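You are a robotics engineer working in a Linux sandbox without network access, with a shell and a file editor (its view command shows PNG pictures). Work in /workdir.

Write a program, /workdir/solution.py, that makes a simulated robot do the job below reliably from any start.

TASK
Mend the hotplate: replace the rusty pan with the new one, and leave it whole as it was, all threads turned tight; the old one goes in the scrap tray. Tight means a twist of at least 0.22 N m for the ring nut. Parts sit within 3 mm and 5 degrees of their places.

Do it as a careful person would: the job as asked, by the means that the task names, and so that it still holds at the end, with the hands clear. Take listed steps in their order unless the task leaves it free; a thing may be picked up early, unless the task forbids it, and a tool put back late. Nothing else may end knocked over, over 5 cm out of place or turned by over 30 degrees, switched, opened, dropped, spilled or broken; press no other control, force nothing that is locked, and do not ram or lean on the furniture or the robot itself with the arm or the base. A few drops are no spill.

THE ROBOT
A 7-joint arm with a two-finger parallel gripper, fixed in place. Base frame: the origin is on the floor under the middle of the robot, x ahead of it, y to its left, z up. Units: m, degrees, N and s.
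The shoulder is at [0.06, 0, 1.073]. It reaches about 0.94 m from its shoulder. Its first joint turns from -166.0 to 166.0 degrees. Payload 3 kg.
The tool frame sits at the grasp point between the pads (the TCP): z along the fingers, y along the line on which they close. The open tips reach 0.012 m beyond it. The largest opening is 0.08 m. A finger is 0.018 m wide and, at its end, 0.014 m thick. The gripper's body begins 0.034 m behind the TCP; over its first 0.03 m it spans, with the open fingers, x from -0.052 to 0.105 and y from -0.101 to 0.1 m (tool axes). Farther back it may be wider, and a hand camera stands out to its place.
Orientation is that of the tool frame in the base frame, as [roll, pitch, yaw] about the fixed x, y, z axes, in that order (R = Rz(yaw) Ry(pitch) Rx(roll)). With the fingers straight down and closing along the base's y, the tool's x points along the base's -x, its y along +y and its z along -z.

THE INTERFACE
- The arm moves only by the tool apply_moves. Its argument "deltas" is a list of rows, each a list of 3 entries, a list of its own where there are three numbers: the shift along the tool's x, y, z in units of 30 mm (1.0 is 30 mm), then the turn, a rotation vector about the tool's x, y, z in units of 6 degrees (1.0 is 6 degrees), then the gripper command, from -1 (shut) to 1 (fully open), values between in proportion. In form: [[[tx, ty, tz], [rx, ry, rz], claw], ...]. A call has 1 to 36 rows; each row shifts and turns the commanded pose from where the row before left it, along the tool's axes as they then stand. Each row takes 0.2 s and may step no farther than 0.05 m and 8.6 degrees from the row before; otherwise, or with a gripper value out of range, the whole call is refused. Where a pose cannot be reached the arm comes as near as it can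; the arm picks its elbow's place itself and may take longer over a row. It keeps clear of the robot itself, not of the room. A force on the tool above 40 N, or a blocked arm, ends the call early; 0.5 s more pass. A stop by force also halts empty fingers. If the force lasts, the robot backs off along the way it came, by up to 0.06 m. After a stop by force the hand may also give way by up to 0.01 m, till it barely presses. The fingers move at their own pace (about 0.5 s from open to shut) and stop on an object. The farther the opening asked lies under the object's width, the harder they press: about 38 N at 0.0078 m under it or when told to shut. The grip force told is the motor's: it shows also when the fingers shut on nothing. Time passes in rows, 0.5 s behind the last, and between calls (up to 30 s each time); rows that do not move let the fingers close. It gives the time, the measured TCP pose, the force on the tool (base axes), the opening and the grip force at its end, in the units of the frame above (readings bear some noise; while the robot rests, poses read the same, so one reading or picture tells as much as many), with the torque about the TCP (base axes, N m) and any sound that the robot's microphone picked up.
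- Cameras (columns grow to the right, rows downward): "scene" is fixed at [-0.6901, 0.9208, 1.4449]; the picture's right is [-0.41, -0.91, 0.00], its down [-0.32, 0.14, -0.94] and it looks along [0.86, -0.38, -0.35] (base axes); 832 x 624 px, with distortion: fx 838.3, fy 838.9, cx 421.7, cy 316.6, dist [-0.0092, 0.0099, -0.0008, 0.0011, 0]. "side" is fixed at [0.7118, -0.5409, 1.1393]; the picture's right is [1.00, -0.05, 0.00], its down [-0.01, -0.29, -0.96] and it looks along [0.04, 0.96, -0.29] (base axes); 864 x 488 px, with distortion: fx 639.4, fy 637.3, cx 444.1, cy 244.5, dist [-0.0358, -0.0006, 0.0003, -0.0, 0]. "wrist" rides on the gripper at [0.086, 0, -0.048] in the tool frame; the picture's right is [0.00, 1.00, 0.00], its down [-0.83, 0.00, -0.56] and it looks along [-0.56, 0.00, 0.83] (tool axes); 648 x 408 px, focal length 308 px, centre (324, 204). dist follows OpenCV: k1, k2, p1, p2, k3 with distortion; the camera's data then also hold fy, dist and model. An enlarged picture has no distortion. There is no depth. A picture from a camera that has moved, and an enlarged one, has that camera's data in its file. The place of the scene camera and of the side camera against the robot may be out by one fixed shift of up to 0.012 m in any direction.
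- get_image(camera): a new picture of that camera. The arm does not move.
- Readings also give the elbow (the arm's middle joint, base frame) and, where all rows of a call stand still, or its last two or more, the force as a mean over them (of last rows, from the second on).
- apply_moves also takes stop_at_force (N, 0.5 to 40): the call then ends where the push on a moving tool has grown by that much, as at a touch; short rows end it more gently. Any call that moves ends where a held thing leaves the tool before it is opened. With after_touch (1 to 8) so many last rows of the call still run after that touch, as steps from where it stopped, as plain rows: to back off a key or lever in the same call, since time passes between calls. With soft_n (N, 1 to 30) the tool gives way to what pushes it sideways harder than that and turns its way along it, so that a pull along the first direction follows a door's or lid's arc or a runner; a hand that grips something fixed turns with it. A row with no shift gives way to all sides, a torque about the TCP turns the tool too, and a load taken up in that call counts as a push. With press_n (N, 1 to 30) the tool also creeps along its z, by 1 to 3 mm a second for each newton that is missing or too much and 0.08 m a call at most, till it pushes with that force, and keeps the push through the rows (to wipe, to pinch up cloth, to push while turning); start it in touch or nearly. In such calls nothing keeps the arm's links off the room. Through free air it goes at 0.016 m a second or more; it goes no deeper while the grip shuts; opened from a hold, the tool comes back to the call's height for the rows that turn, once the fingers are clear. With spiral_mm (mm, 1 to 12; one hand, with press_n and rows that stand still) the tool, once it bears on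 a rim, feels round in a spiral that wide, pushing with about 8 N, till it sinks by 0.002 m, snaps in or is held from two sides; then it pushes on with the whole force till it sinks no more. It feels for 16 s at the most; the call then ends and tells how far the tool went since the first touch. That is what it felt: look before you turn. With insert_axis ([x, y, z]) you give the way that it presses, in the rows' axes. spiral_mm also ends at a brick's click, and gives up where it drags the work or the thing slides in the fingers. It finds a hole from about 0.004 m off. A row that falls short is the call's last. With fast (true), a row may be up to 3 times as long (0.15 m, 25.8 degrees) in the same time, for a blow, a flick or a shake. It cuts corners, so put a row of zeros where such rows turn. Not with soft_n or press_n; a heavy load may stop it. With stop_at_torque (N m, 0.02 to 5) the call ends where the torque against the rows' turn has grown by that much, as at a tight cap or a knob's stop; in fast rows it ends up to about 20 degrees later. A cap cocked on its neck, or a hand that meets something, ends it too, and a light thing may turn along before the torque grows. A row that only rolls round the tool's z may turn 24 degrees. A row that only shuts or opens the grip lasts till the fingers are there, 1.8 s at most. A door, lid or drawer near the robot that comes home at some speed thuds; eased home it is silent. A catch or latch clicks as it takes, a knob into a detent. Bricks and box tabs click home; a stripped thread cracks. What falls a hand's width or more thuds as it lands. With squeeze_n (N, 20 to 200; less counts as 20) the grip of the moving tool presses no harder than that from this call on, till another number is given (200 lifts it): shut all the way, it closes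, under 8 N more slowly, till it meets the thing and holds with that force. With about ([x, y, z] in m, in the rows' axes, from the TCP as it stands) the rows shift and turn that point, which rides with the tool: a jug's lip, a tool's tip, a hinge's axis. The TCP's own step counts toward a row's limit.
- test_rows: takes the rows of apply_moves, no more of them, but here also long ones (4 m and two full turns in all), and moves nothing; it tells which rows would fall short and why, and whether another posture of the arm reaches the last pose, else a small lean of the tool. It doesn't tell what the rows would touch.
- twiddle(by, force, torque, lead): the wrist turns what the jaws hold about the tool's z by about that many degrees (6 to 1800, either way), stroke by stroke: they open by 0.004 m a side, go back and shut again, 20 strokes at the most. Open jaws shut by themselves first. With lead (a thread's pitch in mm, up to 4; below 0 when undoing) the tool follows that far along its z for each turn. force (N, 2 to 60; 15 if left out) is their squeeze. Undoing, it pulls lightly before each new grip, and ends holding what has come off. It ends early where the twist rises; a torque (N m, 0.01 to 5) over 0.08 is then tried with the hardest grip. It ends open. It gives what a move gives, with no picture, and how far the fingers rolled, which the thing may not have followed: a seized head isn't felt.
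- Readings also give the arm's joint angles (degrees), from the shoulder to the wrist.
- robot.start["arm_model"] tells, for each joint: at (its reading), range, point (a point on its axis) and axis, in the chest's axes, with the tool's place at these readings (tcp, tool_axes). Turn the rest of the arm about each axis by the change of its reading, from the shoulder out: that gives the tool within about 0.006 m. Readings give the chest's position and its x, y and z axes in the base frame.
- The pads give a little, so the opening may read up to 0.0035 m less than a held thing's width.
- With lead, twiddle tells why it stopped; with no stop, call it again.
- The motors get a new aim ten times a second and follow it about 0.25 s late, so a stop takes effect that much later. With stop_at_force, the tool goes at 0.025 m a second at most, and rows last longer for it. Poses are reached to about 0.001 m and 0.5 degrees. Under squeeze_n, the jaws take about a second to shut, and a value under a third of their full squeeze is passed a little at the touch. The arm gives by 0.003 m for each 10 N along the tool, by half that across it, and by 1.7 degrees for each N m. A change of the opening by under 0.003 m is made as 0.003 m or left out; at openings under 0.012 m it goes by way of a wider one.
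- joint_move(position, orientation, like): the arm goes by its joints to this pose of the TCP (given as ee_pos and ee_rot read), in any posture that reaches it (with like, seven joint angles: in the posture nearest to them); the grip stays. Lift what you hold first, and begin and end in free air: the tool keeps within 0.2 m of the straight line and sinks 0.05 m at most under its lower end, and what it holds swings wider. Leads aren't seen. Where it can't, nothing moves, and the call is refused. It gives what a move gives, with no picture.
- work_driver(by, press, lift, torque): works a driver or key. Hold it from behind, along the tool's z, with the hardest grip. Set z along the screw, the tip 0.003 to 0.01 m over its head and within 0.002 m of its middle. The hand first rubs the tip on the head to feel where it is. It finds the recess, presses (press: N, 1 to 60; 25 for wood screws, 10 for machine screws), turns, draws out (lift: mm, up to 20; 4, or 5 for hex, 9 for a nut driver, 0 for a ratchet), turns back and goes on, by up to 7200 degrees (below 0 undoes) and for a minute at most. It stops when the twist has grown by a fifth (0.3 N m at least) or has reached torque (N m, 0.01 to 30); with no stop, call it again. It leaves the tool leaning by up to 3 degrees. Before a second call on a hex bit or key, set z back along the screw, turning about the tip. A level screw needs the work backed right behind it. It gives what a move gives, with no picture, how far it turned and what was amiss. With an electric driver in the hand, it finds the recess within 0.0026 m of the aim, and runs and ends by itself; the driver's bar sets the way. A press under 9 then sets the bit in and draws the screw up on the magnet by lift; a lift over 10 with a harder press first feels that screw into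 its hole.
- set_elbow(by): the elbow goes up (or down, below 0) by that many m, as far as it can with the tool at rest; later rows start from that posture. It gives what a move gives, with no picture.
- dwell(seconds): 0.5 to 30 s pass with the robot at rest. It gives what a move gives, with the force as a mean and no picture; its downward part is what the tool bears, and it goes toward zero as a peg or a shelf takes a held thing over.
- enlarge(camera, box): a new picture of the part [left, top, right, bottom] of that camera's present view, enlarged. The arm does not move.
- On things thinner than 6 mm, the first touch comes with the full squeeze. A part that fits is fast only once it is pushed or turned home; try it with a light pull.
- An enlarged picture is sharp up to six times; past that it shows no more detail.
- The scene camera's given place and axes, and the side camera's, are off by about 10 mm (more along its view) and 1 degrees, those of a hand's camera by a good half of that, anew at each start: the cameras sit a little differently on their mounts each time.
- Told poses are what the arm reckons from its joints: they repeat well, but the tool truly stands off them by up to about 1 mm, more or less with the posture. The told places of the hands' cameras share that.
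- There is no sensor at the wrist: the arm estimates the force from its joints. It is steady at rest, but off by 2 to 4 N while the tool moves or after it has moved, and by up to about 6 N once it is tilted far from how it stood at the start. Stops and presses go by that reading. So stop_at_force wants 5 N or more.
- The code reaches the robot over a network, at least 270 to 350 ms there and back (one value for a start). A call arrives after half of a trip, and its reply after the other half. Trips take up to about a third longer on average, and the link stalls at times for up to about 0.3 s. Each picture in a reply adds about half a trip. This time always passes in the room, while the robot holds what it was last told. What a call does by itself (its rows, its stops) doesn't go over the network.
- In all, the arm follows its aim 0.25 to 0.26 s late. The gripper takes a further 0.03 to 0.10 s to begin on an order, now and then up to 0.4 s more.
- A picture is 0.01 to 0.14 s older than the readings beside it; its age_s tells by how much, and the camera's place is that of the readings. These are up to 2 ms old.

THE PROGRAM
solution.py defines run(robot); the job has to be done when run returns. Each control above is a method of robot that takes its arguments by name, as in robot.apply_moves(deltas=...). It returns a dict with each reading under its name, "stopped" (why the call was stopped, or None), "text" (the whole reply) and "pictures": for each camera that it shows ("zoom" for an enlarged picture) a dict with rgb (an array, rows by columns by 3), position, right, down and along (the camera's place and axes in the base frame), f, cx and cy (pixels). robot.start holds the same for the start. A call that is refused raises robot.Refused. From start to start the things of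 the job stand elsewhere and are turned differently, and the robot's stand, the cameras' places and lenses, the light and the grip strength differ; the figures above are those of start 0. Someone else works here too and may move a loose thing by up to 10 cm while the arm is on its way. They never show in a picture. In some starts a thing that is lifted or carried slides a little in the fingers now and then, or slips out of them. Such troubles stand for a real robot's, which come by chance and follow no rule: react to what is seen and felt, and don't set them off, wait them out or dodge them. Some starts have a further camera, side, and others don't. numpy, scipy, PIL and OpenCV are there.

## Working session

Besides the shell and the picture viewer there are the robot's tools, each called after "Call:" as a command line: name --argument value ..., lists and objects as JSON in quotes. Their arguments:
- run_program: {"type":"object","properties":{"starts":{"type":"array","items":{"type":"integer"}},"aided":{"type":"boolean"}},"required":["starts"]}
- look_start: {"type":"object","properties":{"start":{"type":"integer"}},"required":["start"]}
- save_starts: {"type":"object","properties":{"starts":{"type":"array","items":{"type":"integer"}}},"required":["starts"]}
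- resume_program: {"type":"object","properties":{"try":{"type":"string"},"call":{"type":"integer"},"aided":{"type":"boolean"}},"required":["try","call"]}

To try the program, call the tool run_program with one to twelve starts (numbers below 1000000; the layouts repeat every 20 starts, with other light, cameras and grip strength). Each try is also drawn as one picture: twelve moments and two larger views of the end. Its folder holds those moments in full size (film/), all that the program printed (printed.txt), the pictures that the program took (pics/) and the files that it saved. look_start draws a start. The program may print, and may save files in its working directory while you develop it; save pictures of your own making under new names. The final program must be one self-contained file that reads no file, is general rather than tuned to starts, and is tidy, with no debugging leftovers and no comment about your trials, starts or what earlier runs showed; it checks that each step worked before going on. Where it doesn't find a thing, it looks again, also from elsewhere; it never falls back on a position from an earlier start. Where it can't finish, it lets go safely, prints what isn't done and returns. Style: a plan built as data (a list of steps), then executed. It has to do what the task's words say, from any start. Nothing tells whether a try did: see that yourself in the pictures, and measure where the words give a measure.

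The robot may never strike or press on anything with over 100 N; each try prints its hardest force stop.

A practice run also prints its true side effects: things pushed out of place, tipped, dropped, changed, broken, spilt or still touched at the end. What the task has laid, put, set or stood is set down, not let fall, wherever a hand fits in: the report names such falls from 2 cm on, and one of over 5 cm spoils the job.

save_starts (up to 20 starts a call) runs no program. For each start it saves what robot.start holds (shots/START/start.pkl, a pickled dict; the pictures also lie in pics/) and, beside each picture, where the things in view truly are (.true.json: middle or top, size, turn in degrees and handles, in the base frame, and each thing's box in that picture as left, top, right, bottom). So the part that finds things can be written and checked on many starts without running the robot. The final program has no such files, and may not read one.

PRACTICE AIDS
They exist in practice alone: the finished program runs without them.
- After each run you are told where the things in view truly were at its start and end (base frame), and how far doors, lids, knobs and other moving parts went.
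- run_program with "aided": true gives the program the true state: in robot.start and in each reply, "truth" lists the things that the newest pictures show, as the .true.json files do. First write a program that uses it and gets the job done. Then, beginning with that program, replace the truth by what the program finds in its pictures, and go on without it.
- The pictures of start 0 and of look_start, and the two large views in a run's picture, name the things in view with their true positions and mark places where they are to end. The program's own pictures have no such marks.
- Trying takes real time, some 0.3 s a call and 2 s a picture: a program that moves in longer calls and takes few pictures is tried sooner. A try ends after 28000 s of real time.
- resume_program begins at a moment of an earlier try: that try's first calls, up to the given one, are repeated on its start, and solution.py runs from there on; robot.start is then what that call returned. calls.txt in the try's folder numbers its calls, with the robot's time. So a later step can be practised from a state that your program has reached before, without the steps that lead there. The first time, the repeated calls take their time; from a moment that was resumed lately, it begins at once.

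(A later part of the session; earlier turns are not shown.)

```bash
cd /workdir && sed -n 1370,1710p solution.py
```

```text
    def misses(self, view, things):
        """Tells if one of the things does not show where it was. The largest, which may hide others, is then lost."""
        eye = self.eye
        scores = {thing: eye.search([view], thing, [thing.pose], nearby(6, 1.5))[0][0]
                  for thing in things if eye.shown(view, thing) > 0.6}
        missing = [thing for thing, score in scores.items() if score < GONE * eye.legible(view, thing, thing.pose)]
        if missing:
            thing = max(missing, key=lambda thing: thing.half[0])
            self.lose(thing, thing.pose)
        return bool(missing)

    def mind_neighbours(self):
        """Makes sure that the loose things round the hand are where they were."""
        loose = [thing for thing in (self.bench.tray, *self.bench.parts) if self.bench.parked(thing)]
        if self.misses(self.view, [thing for thing in loose if apart(thing.middle, place_of(self.arm.hand)) < 0.2]):
            raise Trouble("something near the hand has been moved")

    def glance(self):
        """Finds what is lost, and looks over the bench for anything else that is not where it was."""
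        unchecked = [thing for thing in self.bench.things[1:] if thing is not self.held]
        while True:
            for thing in list(self.lost):
                with self.with_riders(thing):
                    self.find(thing)
                unchecked.remove(thing)
            if not self.misses(self.overview(self.bench.body.middle), unchecked):
                return

    def resting(self, thing, turns, points, slack):
        """Poses of the thing in each of these turns, with its middle over each of these points."""
        foot, middle = thing.lowest(np.eye(4)), thing.height / 2 * UP
        turns = [frame((*-transform(turn, middle)[:2], foot - thing.lowest(turn))) @ turn for turn in turns]
        return [frame((*point[:2], level)) @ turn
                for point in points for level in self.bench.levels(thing, point, slack) for turn in turns]

    def find(self, thing):
        """Searches the table for a lost thing from one side after another, and looks closely at what may be it."""
        bench, table, last, tried = self.bench, self.bench.table, thing.pose, []
        start = np.array([*self.lost[thing][:2, 3], bench.board.top])
        cells = lattice(around(table.half[0], 60 * MM), around(table.half[1] + 60 * MM, 60 * MM), [0])
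        cells = transform(table.pose, cells)
        level = aslant = self.resting(thing, attitudes(thing, (0,)), cells, 30 * MM)
        if not thing.period:
            aslant = self.resting(thing, attitudes(thing, (30, 60, 90)), cells[apart(cells, start) < 0.14], 30 * MM)
        for aside, distance, turn in SEARCH_VIEWS:
            view = self.overview(start + aside * bench.board.pose[:3, 0], distance, turn)
            shifts = nearby(30, 5 * distance) @ table.pose[:3, :3].T
            for poses in (level, aslant):
                for score, pose in self.eye.search([view], thing, poses, shifts):
                    middle = transform(pose, thing.height / 2 * UP)
                    untried = all(apart(middle, other) > 20 * MM for other in tried)
                    if score > LIKELY and untried and not bench.crowded_out(thing, pose):
                        tried.append(middle)
                        if self.examine(thing, pose):
                            thing.pose = thing.turned_like(thing.pose, self.lost.pop(thing))
                            return
                        thing.pose = last
                        break
        raise Trouble(f"the {thing.name} is nowhere to be seen")

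    def examine(self, thing, pose):
        """Looks at a thing that may be near this pose from the two sides that show it best; tells if it is there."""
        thing.pose = pose
        middle, preview = thing.middle, copy.copy(self.view)
        hands, shown = [self.vantage(middle, 0.24 + thing.half[0], roll) for roll in range(-90, 181, 45)], []
        for preview.hand in hands:
            shown.append(self.eye.shown(preview, thing) - 0.001 * abs(self.arm.roll(preview.hand)))
        pair = max(itertools.combinations(range(len(hands)), 2),
                   key=lambda two: shown[two[0]] + shown[two[1]] - (two[1] - two[0] < 2))
        views = [self.look(hands[number]) for number in pair]
        score, pose = self.lying_flat(views, thing, pose, 24, (thing.period or 0) / 2)
        poses = self.resting(thing, attitudes(thing, thing.tilts), [middle], 30 * MM)
        if score < SURE and poses:
            score, pose = likelier((score, pose), self.eye.pinpoint(views, thing, poses, nearby(24, 3, 6)))
        thing.pose = self.eye.way_up(views, thing, pose)
        return score > FOUND and not self.bench.crowded_out(thing, thing.pose)

    def sight_held(self):
        """Measures how the held part sits in the fingers, if it is to be seen there."""
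        part, view = self.held, self.look()
        is_pan = part in self.bench.pans
        turns = lattice(around(4 * is_pan, 4), around(24, 4), [0])
        poses = [view.hand @ turned(self.hold, turn, place_of(WALL_PINCH)) for turn in turns]
        shifts = lattice(around(12 * MM, MM), around(MM, MM), around(12 * MM, MM)) @ view.hand[:3, :3].T
        poses = [view.hand @ self.hold, *self.eye.narrow([view], part, poses, shifts, (3, 1.5) * is_pan, 0.7)]
        spread = (2, 2, 2, 3, 2, 3) if is_pan else (2, 0.5, 2, 1, 2, 1)
        score, pose = self.eye.best_fit([view], part, poses, spread, view.hand)
        if score > FOUND * self.eye.legible(view, part, pose):
            self.hold = view.carried[part] = inv(view.hand) @ pose


# ------------------------------------------------------------------------------------------ the job

STANDOFF, HOVER, LIFT, EMPTY = 60 * MM, 35 * MM, 36 * MM, 1.2 * MM
TWISTS_NM = (0.35, 0.35, 0.3, 0.26)


class Job(Lookout):
    """The skills that the plan's steps call on, and the checks that say whether a step is done."""

    def __init__(self, robot):
        super().__init__(robot)
        self.tightened = False

    # ---- taking

    def close_in(self, part, place=None):
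        """Looks at the part from right over it, brings the open fingers round it, and gives the grip."""
        arm = self.arm
        arm.open_to(part.opening)
        for _ in range(4):
            grip = self.bench.best_grip(part, part.pose, place)
            if grip is None:
                raise Trouble(f"the hand has no room to take the {part.name}")
            expected = part.pose @ grip
            self.follow(self.look(expected @ frame(STANDOFF * UP)), part)
            self.mind_neighbours()
            grip = self.bench.nearest_grip(part, expected)
            if near(part.pose @ grip, expected, 5 * MM, 5):
                break
        goal = part.pose @ grip
        if all(arm.move(arm.drawn_in(goal @ frame(short * UP), -MM), guard=BUMP_N) for short in (22 * MM, 0)):
            return grip
        if near(arm.hand, goal, 4 * MM, 5):
            arm.move(arm.hand @ frame(MM * UP))
            return grip
        self.bench.bumps.append(goal)
        self.draw_back()
        self.lose(part, part.pose)
        raise Trouble(f"the fingers met something on their way to the {part.name}")

    def take(self, part, place):
        arm, bench = self.arm, self.bench
        grip = self.close_in(part, place)
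        if part is bench.nut and bench.on_stud(part):
            self.unscrew()
        else:
            arm.open_to(0)
        self.held, self.hold, part.pose = part, bench.hold_of(part, grip), None
        if not (self.gripping() and arm.move(arm.drawn_in(raised(arm.hand, LIFT), -MM), guard=20) and self.gripping()):
            self.give_up()
            raise Trouble(f"the {part.name} did not come up with the fingers")

    def unscrew(self):
        """Undoes the nut by half turns, with a light pull after each, and ends holding it."""
        arm, self.tightened = self.arm, False
        axis, yaw = place_of(arm.aim), arm.bearing(arm.aim)
        for stroke in range(12):
            begin, end = (upright(axis + min((stroke + done) * THREAD_PITCH / 2, THREAD_HEIGHT + MM) * UP, yaw + roll)
                          for done, roll in ((0, ROLL_MIDDLE - 90), (1, ROLL_MIDDLE + 90)))
            arm.move(begin, free=False)
            arm.open_to(0)
            arm.move(raised(end, MM), free=False)
            if arm.move(raised(end, 13 * MM), stride=MM, guard=7, free=False):
                return
            arm.move(end, free=False)
            arm.open_to(self.bench.nut.opening)
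        self.draw_back()
        raise Trouble("the ring nut does not come off")

    def gripping(self):
        """Whether the fingers hold the part by its full width."""
        return self.arm.gap > 0.8 * self.held.width - EMPTY

    def give_up(self):
        """Gives up the load, which is then to be looked for. What still hangs in the fingers is set down first."""
        arm, part, self.held = self.arm, self.held, None
        self.lose(part, arm.hand @ self.hold)
        if arm.gap > EMPTY:
            arm.move(at_height(arm.hand, self.bench.table.top), guard=TOUCH_N)
            arm.open_to(part.opening)
        self.draw_back()

    # ---- putting

    def line_up(self, place):
        """Holds the part over the place and looks at both; gives the hand's pose at the landing, and the droop."""
        part, landing = self.held, None
        for _ in range(4):
            aimed, (merit, landing, droop) = landing, self.bench.best_landing(self.hold, place)
            if not np.isfinite(merit):
                raise Trouble(f"the hand has no room to put the {part.name} down")
            if aimed is not None and near(aimed, landing, 3 * MM, 3):
                break
            self.travel(raised(landing, place.entry + droop + HOVER))
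            self.sight_held()
            if place.mate and self.eye.shown(self.view, place.mate) > IN_SIGHT:
                self.follow(self.view, place.mate)
            self.mind_neighbours()
        return landing, droop

    def put(self, place):
        """Lowers the held part till it touches, lets go if it has come all the way down, and looks how it lies."""
        arm, part = self.arm, self.held
        landing, droop = self.line_up(place)
        mouth = raised(landing, place.entry + droop)
        low_enough = landing[2, 3] + (2.5 if place.mate else 6) * MM + droop / 3
        if all(arm.move(arm.drawn_in(raised(mouth, over), -MM), guard=BUMP_N) for over in (HOVER / 2, 4 * MM)):
            arm.move(raised(landing, -4 * MM), 3 * MM, TOUCH_N + 4 * (droop > 2 * MM))
            if place.firm and self.gripping() and arm.hand[2, 3] > low_enough:
                arm.feel_in()
        if not self.gripping():
            raise Trouble(f"the {part.name} slipped out")
        if arm.hand[2, 3] > low_enough:
            arm.go(arm.drawn_in(raised(mouth, HOVER)), 10 * MM)
            raise Trouble(f"the {part.name} does not go down into its place")
        part.pose = part.turned_like(place.pose(), landing @ self.hold)
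        self.let_go(part)

    def let_go(self, part):
        self.held = None
        self.arm.open_to(part.opening)
        self.draw_back()
        self.follow(self.look(), part)

    def draw_back(self):
        """Draws the open fingers back along their length."""
        arm = self.arm
        arm.move(arm.drawn_in(arm.hand @ frame(20 * MM * UP), -MM), guard=BUMP_N)
        arm.go(arm.drawn_in(arm.hand @ frame((STANDOFF - 20 * MM) * UP)))

    def carry(self, part, place=None):
        """Brings the part to the place, or to a free spot.

        Where that cannot be done in one go, it or what hinders it is set aside for now.
        """
        bench = self.bench
        if self.held:
            if not (place and self.held is part and np.isfinite(bench.best_landing(self.hold, place)[0])):
                place = bench.free_place(self.held, self.hold)
        else:
            first = bench.hindrance(part) or part
            if not (place and first is part and bench.best_grip(part, part.pose, place) is not None):
                place = bench.free_place(first)
            self.take(first, place)
        self.put(place)

    # ---- skills

    def set_aside(self, part):
        self.carry(part)

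    def scrap(self, part):
        self.carry(part, self.bench.scrap_place(part))

    def fit(self, part):
        self.carry(part, self.bench.seat_place(part))

    def twist(self, by, torque):
        """Turns the nut on by so many degrees, and tells if the twist rose to the torque before that."""
        return "torque" in (self.arm.twiddle(by=by, lead=THREAD_PITCH / MM, torque=torque, force=30)["stopped"] or "")

    def tighten(self, part):
        """Runs the nut down its thread, and proves it with the hardest short twist that the fingers can give."""
        self.close_in(part)
        for _ in range(2):
            if self.twist(720, TWISTS_NM[0]):
                break
        self.tightened = any(self.twist(45, torque) for torque in TWISTS_NM)
        self.let_go(part)

    # ---- checks

    def fitted(self, part):
        return self.bench.seated(part, THREAD_HEIGHT * (part is self.bench.nut))

    def tight(self, part):
        return self.tightened and self.bench.seated(part)

    def out_of_the_way(self, part):
        """Whether the part is set aside, or all that belongs under it is as it should be."""
        bench = self.bench
        return bench.parked(part) or all(self.tight(under) if under is bench.nut else self.fitted(under)
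                                         for under in bench.stack[:bench.stack.index(part)])

    def take_stock(self):
        """Brings up to date what is known of the bench and of the hand's load."""
        self.arm.rest()
        if self.held and not self.gripping():
            self.give_up()
        if self.bench.table.pose is None:
            self.survey()
        if self.lost or not self.held:
            self.glance()

    def leave(self):
        """Sets down whatever is still held, on a free spot or else right where it is, and lifts the hand clear."""
        arm = self.arm
        for _ in range(3):
            with contextlib.suppress(Trouble, self.robot.Refused):
                if self.held and self.gripping():
                    self.set_aside(self.held)
        with contextlib.suppress(Trouble, self.robot.Refused):
            if self.held:
                self.give_up()
        arm.move(arm.drawn_in(raised(arm.hand, 0.1), 20 * MM), guard=BUMP_N)


# ------------------------------------------------------------------------------------------ the plan

Step = collections.namedtuple("Step", "words part skill done")
MOST_TRIES, MOST_ALIKE_TROUBLES = 12, 8


def make_plan(job):
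    bench = job.bench
    return [
        Step("take off the pot grate", bench.grate, job.set_aside, job.out_of_the_way),
        Step("take off the burner cap", bench.cap, job.set_aside, job.out_of_the_way),
        Step("take off the flame crown", bench.crown, job.set_aside, job.out_of_the_way),
        Step("undo the ring nut", bench.nut, job.set_aside, job.out_of_the_way),
        Step("put the rusty pan in the scrap tray", bench.old_pan, job.scrap, bench.scrapped),
        Step("fit the new pan", bench.new_pan, job.fit, job.fitted),
        Step("put the ring nut on its thread", bench.nut, job.fit, job.fitted),
        Step("tighten the ring nut", bench.nut, job.tighten, job.tight),
        Step("fit the flame crown", bench.crown, job.fit, job.fitted),
        Step("fit the burner cap", bench.cap, job.fit, job.fitted),
        Step("fit the pot grate", bench.grate, job.fit, job.fitted),
    ]


def run(robot):
    """Looks over the bench and works on the first step that is not done, till all are."""
    job = Job(robot)
    plan = make_plan(job)
    left, tries, troubles = plan, collections.Counter(), collections.Counter()
    while left and tries[left[0]] < MOST_TRIES and max(troubles.values(), default=0) < MOST_ALIKE_TROUBLES:
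        try:
            job.take_stock()
            left = list(itertools.dropwhile(lambda step: step.done(step.part), plan))
            if left:
                tries[left[0]] += 1
                left[0].skill(left[0].part)
        except (Trouble, robot.Refused) as trouble:
            troubles[str(trouble)] += 1
            print(f"Trouble: {trouble}.")
    job.leave()
    print("Not done: " + "; ".join(step.words for step in left) + "." if left else "The hotplate is mended.")
```

Call:
run_program --starts '[1048,1049,1050,1051,1052,1053,1054,1055,1056,1057,1058,1059]'

```text
start 1048: the program ran to its end; ended at 967 s after 424 calls; force stops 0; side effects: none; picture: runs/088_start1048/film.png
truly, at the start (base frame, m): hotplate middle [0.566, 0.281, 0.793], turned -50.0 degrees; new pan middle [0.791, 0.206, 0.756], turned 138.0 degrees; flame crown middle [0.567, 0.282, 0.839], turned -50.0 degrees; burner cap middle [0.567, 0.282, 0.85], turned -50.0 degrees; pot grate middle [0.567, 0.282, 0.844], turned -50.0 degrees; ring nut middle [0.567, 0.282, 0.821], turned -50.0 degrees; rusty pan middle [0.567, 0.282, 0.819], turned -50.0 degrees; scrap tray top [0.45, 0.469, 0.751], turned -47.0 degrees
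truly, at the end (base frame, m): hotplate middle [0.564, 0.282, 0.793], turned -50.0 degrees; new pan middle [0.564, 0.282, 0.819], turned 155.0 degrees; flame crown middle [0.565, 0.283, 0.839], turned -51.0 degrees; burner cap middle [0.564, 0.284, 0.85], turned -51.0 degrees; pot grate middle [0.564, 0.283, 0.844], turned -50.0 degrees; ring nut middle [0.564, 0.283, 0.821], turned -27.0 degrees; rusty pan middle [0.45, 0.469, 0.76], turned -4.0 degrees; scrap tray top [0.45, 0.469, 0.751], turned -47.0 degrees
Trouble: the ring nut is not where it should be.
The hotplate is mended.

start 1049: the program ran to its end; ended at 1051 s after 443 calls; force stops 0; side effects: none; picture: runs/088_start1049/film.png
truly, at the start (base frame, m): hotplate middle [0.619, 0.46, 0.793], turned -40.0 degrees; new pan middle [0.783, 0.358, 0.756], turned -45.0 degrees; flame crown middle [0.619, 0.461, 0.839], turned -40.0 degrees; burner cap middle [0.619, 0.461, 0.85], turned -40.0 degrees; pot grate middle [0.619, 0.461, 0.844], turned -40.0 degrees; ring nut middle [0.619, 0.461, 0.821], turned -40.0 degrees; rusty pan middle [0.619, 0.461, 0.819], turned -40.0 degrees; scrap tray top [0.484, 0.645, 0.751], turned -45.0 degrees; scrap tray middle [0.484, 0.645, 0.759], turned -45.0 degrees; maple pastry board middle [0.648, 0.498, 0.741], turned -45.0 degrees
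truly, at the end (base frame, m): hotplate middle [0.617, 0.459, 0.793], turned -40.0 degrees; new pan middle [0.617, 0.461, 0.819], turned -10.0 degrees; flame crown middle [0.617, 0.46, 0.839], turned -85.0 degrees; burner cap middle [0.616, 0.461, 0.85], turned -35.0 degrees; pot grate middle [0.618, 0.46, 0.844], turned -40.0 degrees; ring nut middle [0.617, 0.46, 0.821], turned -18.0 degrees; rusty pan middle [0.483, 0.646, 0.76], turned 3.0 degrees; scrap tray top [0.484, 0.645, 0.751], turned -45.0 degrees
Trouble: the flame crown did not come up with the fingers.
Trouble: the load slipped out on the way.
The hotplate is mended.

start 1050: the program ran to its end; ended at 919 s after 398 calls; force stops 0; side effects: none; picture: runs/088_start1050/film.png
truly, at the start (base frame, m): hotplate middle [0.626, 0.375, 0.793], turned -39.0 degrees; new pan middle [0.792, 0.269, 0.756], turned -44.0 degrees; flame crown middle [0.627, 0.376, 0.839], turned -39.0 degrees; burner cap middle [0.627, 0.376, 0.85], turned -39.0 degrees; pot grate middle [0.627, 0.376, 0.844], turned -39.0 degrees; ring nut middle [0.627, 0.376, 0.821], turned -39.0 degrees; rusty pan middle [0.627, 0.376, 0.819], turned -39.0 degrees; scrap tray top [0.491, 0.554, 0.751], turned -44.0 degrees
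truly, at the end (base frame, m): hotplate middle [0.625, 0.375, 0.793], turned -39.0 degrees; new pan middle [0.625, 0.377, 0.819], turned -9.0 degrees; flame crown middle [0.625, 0.376, 0.839], turned -39.0 degrees; burner cap middle [0.625, 0.376, 0.85], turned -39.0 degrees; pot grate middle [0.626, 0.375, 0.844], turned -39.0 degrees; ring nut middle [0.626, 0.376, 0.821], turned -14.0 degrees; rusty pan middle [0.49, 0.553, 0.76], turned 9.0 degrees; scrap tray top [0.491, 0.554, 0.751], turned -44.0 degrees
The hotplate is mended.

start 1051: the program ran to its end; ended at 1003 s after 431 calls; force stops 0; side effects: none; picture: runs/088_start1051/film.png
truly, at the start (base frame, m): hotplate middle [0.535, 0.393, 0.793], turned -49.0 degrees; new pan middle [0.673, 0.226, 0.756], turned 108.0 degrees; flame crown middle [0.536, 0.394, 0.839], turned -49.0 degrees; burner cap middle [0.536, 0.394, 0.85], turned -49.0 degrees; pot grate middle [0.536, 0.394, 0.844], turned -49.0 degrees; ring nut middle [0.536, 0.394, 0.821], turned -49.0 degrees; rusty pan middle [0.536, 0.394, 0.819], turned -49.0 degrees; scrap tray top [0.417, 0.573, 0.751], turned -48.0 degrees; scrap tray middle [0.417, 0.573, 0.759], turned -48.0 degrees; maple pastry board middle [0.572, 0.417, 0.741], turned -48.0 degrees
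truly, at the end (base frame, m): hotplate middle [0.535, 0.393, 0.793], turned -49.0 degrees; new pan middle [0.536, 0.393, 0.819], turned 170.0 degrees; flame crown middle [0.536, 0.394, 0.839], turned -48.0 degrees; burner cap middle [0.535, 0.394, 0.85], turned -49.0 degrees; pot grate middle [0.536, 0.393, 0.844], turned -49.0 degrees; ring nut middle [0.536, 0.393, 0.821], turned -27.0 degrees; rusty pan middle [0.415, 0.574, 0.76], turned -5.0 degrees; scrap tray top [0.417, 0.573, 0.751], turned -48.0 degrees
Trouble: the ring nut slipped out.
Trouble: the flame crown did not come up with the fingers.
The hotplate is mended.

start 1052: the program ran to its end; ended at 950 s after 392 calls; force stops 0; side effects: none; picture: runs/088_start1052/film.png
truly, at the start (base frame, m): hotplate middle [0.722, 0.45, 0.793], turned -38.0 degrees; new pan middle [0.838, 0.27, 0.756], turned 122.0 degrees; flame crown middle [0.722, 0.451, 0.839], turned -38.0 degrees; burner cap middle [0.722, 0.451, 0.85], turned -38.0 degrees; pot grate middle [0.722, 0.451, 0.844], turned -38.0 degrees; ring nut middle [0.722, 0.451, 0.821], turned -38.0 degrees; rusty pan middle [0.722, 0.451, 0.819], turned -38.0 degrees; scrap tray top [0.543, 0.573, 0.751], turned -43.0 degrees
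truly, at the end (base frame, m): hotplate middle [0.716, 0.448, 0.793], turned -37.0 degrees; new pan middle [0.717, 0.449, 0.819], turned 119.0 degrees; flame crown middle [0.717, 0.449, 0.839], turned -38.0 degrees; burner cap middle [0.717, 0.449, 0.85], turned -38.0 degrees; pot grate middle [0.717, 0.448, 0.844], turned -38.0 degrees; ring nut middle [0.717, 0.449, 0.821], turned -14.0 degrees; rusty pan middle [0.543, 0.573, 0.76], turned -13.0 degrees; scrap tray top [0.543, 0.573, 0.751], turned -43.0 degrees
The hotplate is mended.

start 1053: the program ran to its end; ended at 928 s after 400 calls; force stops 0; side effects: none; picture: runs/088_start1053/film.png
truly, at the start (base frame, m): hotplate middle [0.625, 0.426, 0.793], turned -43.0 degrees; new pan middle [0.72, 0.198, 0.756], turned 140.0 degrees; flame crown middle [0.626, 0.426, 0.839], turned -43.0 degrees; burner cap middle [0.626, 0.426, 0.85], turned -43.0 degrees; pot grate middle [0.626, 0.426, 0.844], turned -43.0 degrees; ring nut middle [0.626, 0.426, 0.821], turned -43.0 degrees; rusty pan middle [0.626, 0.426, 0.819], turned -43.0 degrees; scrap tray top [0.438, 0.519, 0.751], turned -43.0 degrees; scrap tray middle [0.438, 0.519, 0.759], turned -43.0 degrees
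truly, at the end (base frame, m): hotplate middle [0.623, 0.425, 0.793], turned -43.0 degrees; new pan middle [0.624, 0.426, 0.819], turned -158.0 degrees; flame crown middle [0.624, 0.425, 0.839], turned -41.0 degrees; burner cap middle [0.624, 0.426, 0.85], turned -42.0 degrees; pot grate middle [0.623, 0.425, 0.844], turned -42.0 degrees; ring nut middle [0.624, 0.426, 0.821], turned -20.0 degrees; rusty pan middle [0.437, 0.519, 0.76], turned 4.0 degrees; scrap tray top [0.437, 0.519, 0.751], turned -43.0 degrees
The hotplate is mended.

start 1054: the program ran to its end; ended at 868 s after 376 calls; force stops 0; side effects: none; picture: runs/088_start1054/film.png
truly, at the start (base frame, m): hotplate middle [0.73, 0.377, 0.793], turned -52.0 degrees; new pan middle [0.862, 0.22, 0.756], turned 58.0 degrees; flame crown middle [0.731, 0.378, 0.839], turned -52.0 degrees; burner cap middle [0.731, 0.378, 0.85], turned -52.0 degrees; pot grate middle [0.731, 0.378, 0.844], turned -52.0 degrees; ring nut middle [0.731, 0.378, 0.821], turned -52.0 degrees; rusty pan middle [0.731, 0.378, 0.819], turned -52.0 degrees; scrap tray top [0.551, 0.498, 0.751], turned -47.0 degrees
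truly, at the end (base frame, m): hotplate middle [0.728, 0.377, 0.793], turned -52.0 degrees; new pan middle [0.729, 0.378, 0.819], turned 103.0 degrees; flame crown middle [0.73, 0.378, 0.839], turned -52.0 degrees; burner cap middle [0.73, 0.378, 0.85], turned -51.0 degrees; pot grate middle [0.729, 0.378, 0.844], turned -52.0 degrees; ring nut middle [0.729, 0.378, 0.821], turned 149.0 degrees; rusty pan middle [0.55, 0.497, 0.76], turned -3.0 degrees; scrap tray top [0.551, 0.498, 0.751], turned -47.0 degrees
The hotplate is mended.

start 1055: the program ran to its end; ended at 909 s after 398 calls; force stops 0; side effects: none; picture: runs/088_start1055/film.png
truly, at the start (base frame, m): hotplate middle [0.585, 0.411, 0.793], turned -44.0 degrees; new pan middle [0.68, 0.24, 0.756], turned -44.0 degrees; flame crown middle [0.585, 0.412, 0.839], turned -44.0 degrees; burner cap middle [0.585, 0.412, 0.85], turned -44.0 degrees; pot grate middle [0.585, 0.412, 0.844], turned -44.0 degrees; ring nut middle [0.585, 0.412, 0.821], turned -44.0 degrees; rusty pan middle [0.585, 0.412, 0.819], turned -44.0 degrees; scrap tray top [0.376, 0.523, 0.751], turned -44.0 degrees; scrap tray middle [0.376, 0.523, 0.759], turned -44.0 degrees; maple pastry board middle [0.542, 0.378, 0.741], turned -44.0 degrees
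truly, at the end (base frame, m): hotplate middle [0.584, 0.411, 0.793], turned -44.0 degrees; new pan middle [0.584, 0.413, 0.819], turned -18.0 degrees; flame crown middle [0.584, 0.412, 0.839], turned -39.0 degrees; burner cap middle [0.584, 0.412, 0.85], turned -44.0 degrees; pot grate middle [0.585, 0.412, 0.844], turned -44.0 degrees; ring nut middle [0.584, 0.411, 0.821], turned 159.0 degrees; rusty pan middle [0.375, 0.523, 0.76], turned -1.0 degrees; scrap tray top [0.376, 0.523, 0.751], turned -44.0 degrees
The hotplate is mended.

start 1056: the program ran to its end; ended at 912 s after 390 calls; force stops 0; side effects: none; picture: runs/088_start1056/film.png
truly, at the start (base frame, m): hotplate middle [0.66, 0.322, 0.793], turned -43.0 degrees; new pan middle [0.782, 0.133, 0.756], turned -57.0 degrees; flame crown middle [0.661, 0.322, 0.839], turned -43.0 degrees; burner cap middle [0.661, 0.322, 0.85], turned -43.0 degrees; pot grate middle [0.661, 0.322, 0.844], turned -43.0 degrees; ring nut middle [0.661, 0.322, 0.821], turned -43.0 degrees; rusty pan middle [0.661, 0.322, 0.819], turned -43.0 degrees; scrap tray top [0.472, 0.428, 0.751], turned -46.0 degrees; scrap tray middle [0.472, 0.428, 0.759], turned -46.0 degrees
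truly, at the end (base frame, m): hotplate middle [0.657, 0.321, 0.793], turned -42.0 degrees; new pan middle [0.659, 0.322, 0.819], turned -28.0 degrees; flame crown middle [0.658, 0.323, 0.839], turned -43.0 degrees; burner cap middle [0.658, 0.323, 0.85], turned -42.0 degrees; pot grate middle [0.659, 0.322, 0.844], turned -43.0 degrees; ring nut middle [0.658, 0.322, 0.821], turned -23.0 degrees; rusty pan middle [0.472, 0.429, 0.76], turned -71.0 degrees; scrap tray top [0.472, 0.428, 0.751], turned -46.0 degrees
The hotplate is mended.

start 1057: the program ran to its end; ended at 933 s after 403 calls; force stops 0; side effects: none; picture: runs/088_start1057/film.png
truly, at the start (base frame, m): hotplate middle [0.695, 0.394, 0.793], turned -44.0 degrees; new pan middle [0.79, 0.192, 0.756], turned -77.0 degrees; flame crown middle [0.696, 0.395, 0.839], turned -44.0 degrees; burner cap middle [0.696, 0.395, 0.85], turned -44.0 degrees; pot grate middle [0.696, 0.395, 0.844], turned -44.0 degrees; ring nut middle [0.696, 0.395, 0.821], turned -44.0 degrees; rusty pan middle [0.696, 0.395, 0.819], turned -44.0 degrees; scrap tray top [0.506, 0.515, 0.751], turned -43.0 degrees
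truly, at the end (base frame, m): hotplate middle [0.694, 0.394, 0.793], turned -43.0 degrees; new pan middle [0.695, 0.394, 0.819], turned -150.0 degrees; flame crown middle [0.696, 0.394, 0.839], turned -44.0 degrees; burner cap middle [0.695, 0.394, 0.85], turned -44.0 degrees; pot grate middle [0.696, 0.395, 0.844], turned -43.0 degrees; ring nut middle [0.695, 0.394, 0.821], turned -22.0 degrees; rusty pan middle [0.506, 0.514, 0.76], turned 3.0 degrees; scrap tray top [0.506, 0.515, 0.751], turned -43.0 degrees
The hotplate is mended.

start 1058: the program ran to its end; ended at 911 s after 396 calls; force stops 0; side effects: none; picture: runs/088_start1058/film.png
truly, at the start (base frame, m): hotplate middle [0.652, 0.402, 0.793], turned -45.0 degrees; new pan middle [0.743, 0.229, 0.756], turned -48.0 degrees; flame crown middle [0.653, 0.403, 0.839], turned -45.0 degrees; burner cap middle [0.653, 0.403, 0.85], turned -45.0 degrees; pot grate middle [0.653, 0.403, 0.844], turned -45.0 degrees; ring nut middle [0.653, 0.403, 0.821], turned -45.0 degrees; rusty pan middle [0.653, 0.403, 0.819], turned -45.0 degrees; scrap tray top [0.459, 0.532, 0.751], turned -48.0 degrees
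truly, at the end (base frame, m): hotplate middle [0.651, 0.402, 0.793], turned -45.0 degrees; new pan middle [0.653, 0.403, 0.819], turned -33.0 degrees; flame crown middle [0.653, 0.403, 0.839], turned -46.0 degrees; burner cap middle [0.652, 0.403, 0.85], turned -40.0 degrees; pot grate middle [0.652, 0.403, 0.844], turned -45.0 degrees; ring nut middle [0.652, 0.403, 0.821], turned -41.0 degrees; rusty pan middle [0.458, 0.532, 0.76], turned -11.0 degrees; scrap tray top [0.459, 0.532, 0.751], turned -48.0 degrees
The hotplate is mended.

start 1059: the program ran to its end; ended at 922 s after 396 calls; force stops 0; side effects: none; picture: runs/088_start1059/film.png
truly, at the start (base frame, m): hotplate middle [0.446, 0.41, 0.793], turned -42.0 degrees; new pan middle [0.581, 0.275, 0.756], turned 131.0 degrees; flame crown middle [0.446, 0.411, 0.839], turned -42.0 degrees; burner cap middle [0.446, 0.411, 0.85], turned -42.0 degrees; pot grate middle [0.446, 0.411, 0.844], turned -42.0 degrees; ring nut middle [0.446, 0.411, 0.821], turned -42.0 degrees; rusty pan middle [0.446, 0.411, 0.819], turned -42.0 degrees; scrap tray top [0.326, 0.589, 0.751], turned -44.0 degrees; maple pastry board middle [0.49, 0.442, 0.741], turned -44.0 degrees
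truly, at the end (base frame, m): hotplate middle [0.445, 0.41, 0.793], turned -43.0 degrees; new pan middle [0.446, 0.411, 0.819], turned 43.0 degrees; flame crown middle [0.446, 0.411, 0.839], turned -42.0 degrees; burner cap middle [0.446, 0.411, 0.85], turned -43.0 degrees; pot grate middle [0.446, 0.411, 0.844], turned -43.0 degrees; ring nut middle [0.446, 0.41, 0.821], turned -76.0 degrees; rusty pan middle [0.325, 0.589, 0.76], turned -2.0 degrees; scrap tray top [0.326, 0.589, 0.751], turned -44.0 degrees
The hotplate is mended.
```

```bash
cd /workdir && ls runs/088_start1049/pics | wc -l; ls runs/088_start1049/pics | tail -30 | tr '\n' ' '; ls runs/088_start1049/film; python - <<'E'
import glob, cv2, numpy as np
fs=sorted(glob.glob('runs/088_start1049/pics/*wrist.png'))
print(len(fs))
sel=fs[-24:]
ims=[cv2.resize(cv2.imread(f),(324,204)) for f in sel]
for im,f in zip(ims,sel): cv2.putText(im,f.split('/')[-1][:3],(4,16),0,0.5,(0,255,255),1)
cv2.imwrite('m1049.png',np.vstack([np.hstack(ims[i:i+4]) for i in range(0,24,4)]))
E
```

```text
152
410_wrist.json 410_wrist.png 414_wrist.json 414_wrist.png 418_wrist.json 418_wrist.png 428_wrist.json 428_wrist.png 436_wrist.json 436_wrist.png 440_wrist.json 440_wrist.png 444_wrist.json 444_wrist.png 458_wrist.json 458_wrist.png 461_wrist.json 461_wrist.png 464_wrist.json 464_wrist.png 467_wrist.json 467_wrist.png 472_wrist.json 472_wrist.png 482_wrist.json 482_wrist.png 490_wrist.json 490_wrist.png 494_wrist.json 494_wrist.png 00_0s.png
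01_44s.png
02_80s.png
03_128s.png
04_179s.png
05_251s.png
06_318s.png
07_449s.png
08_620s.png
09_853s.png
10_947s.png
11_1051s.png
74
```

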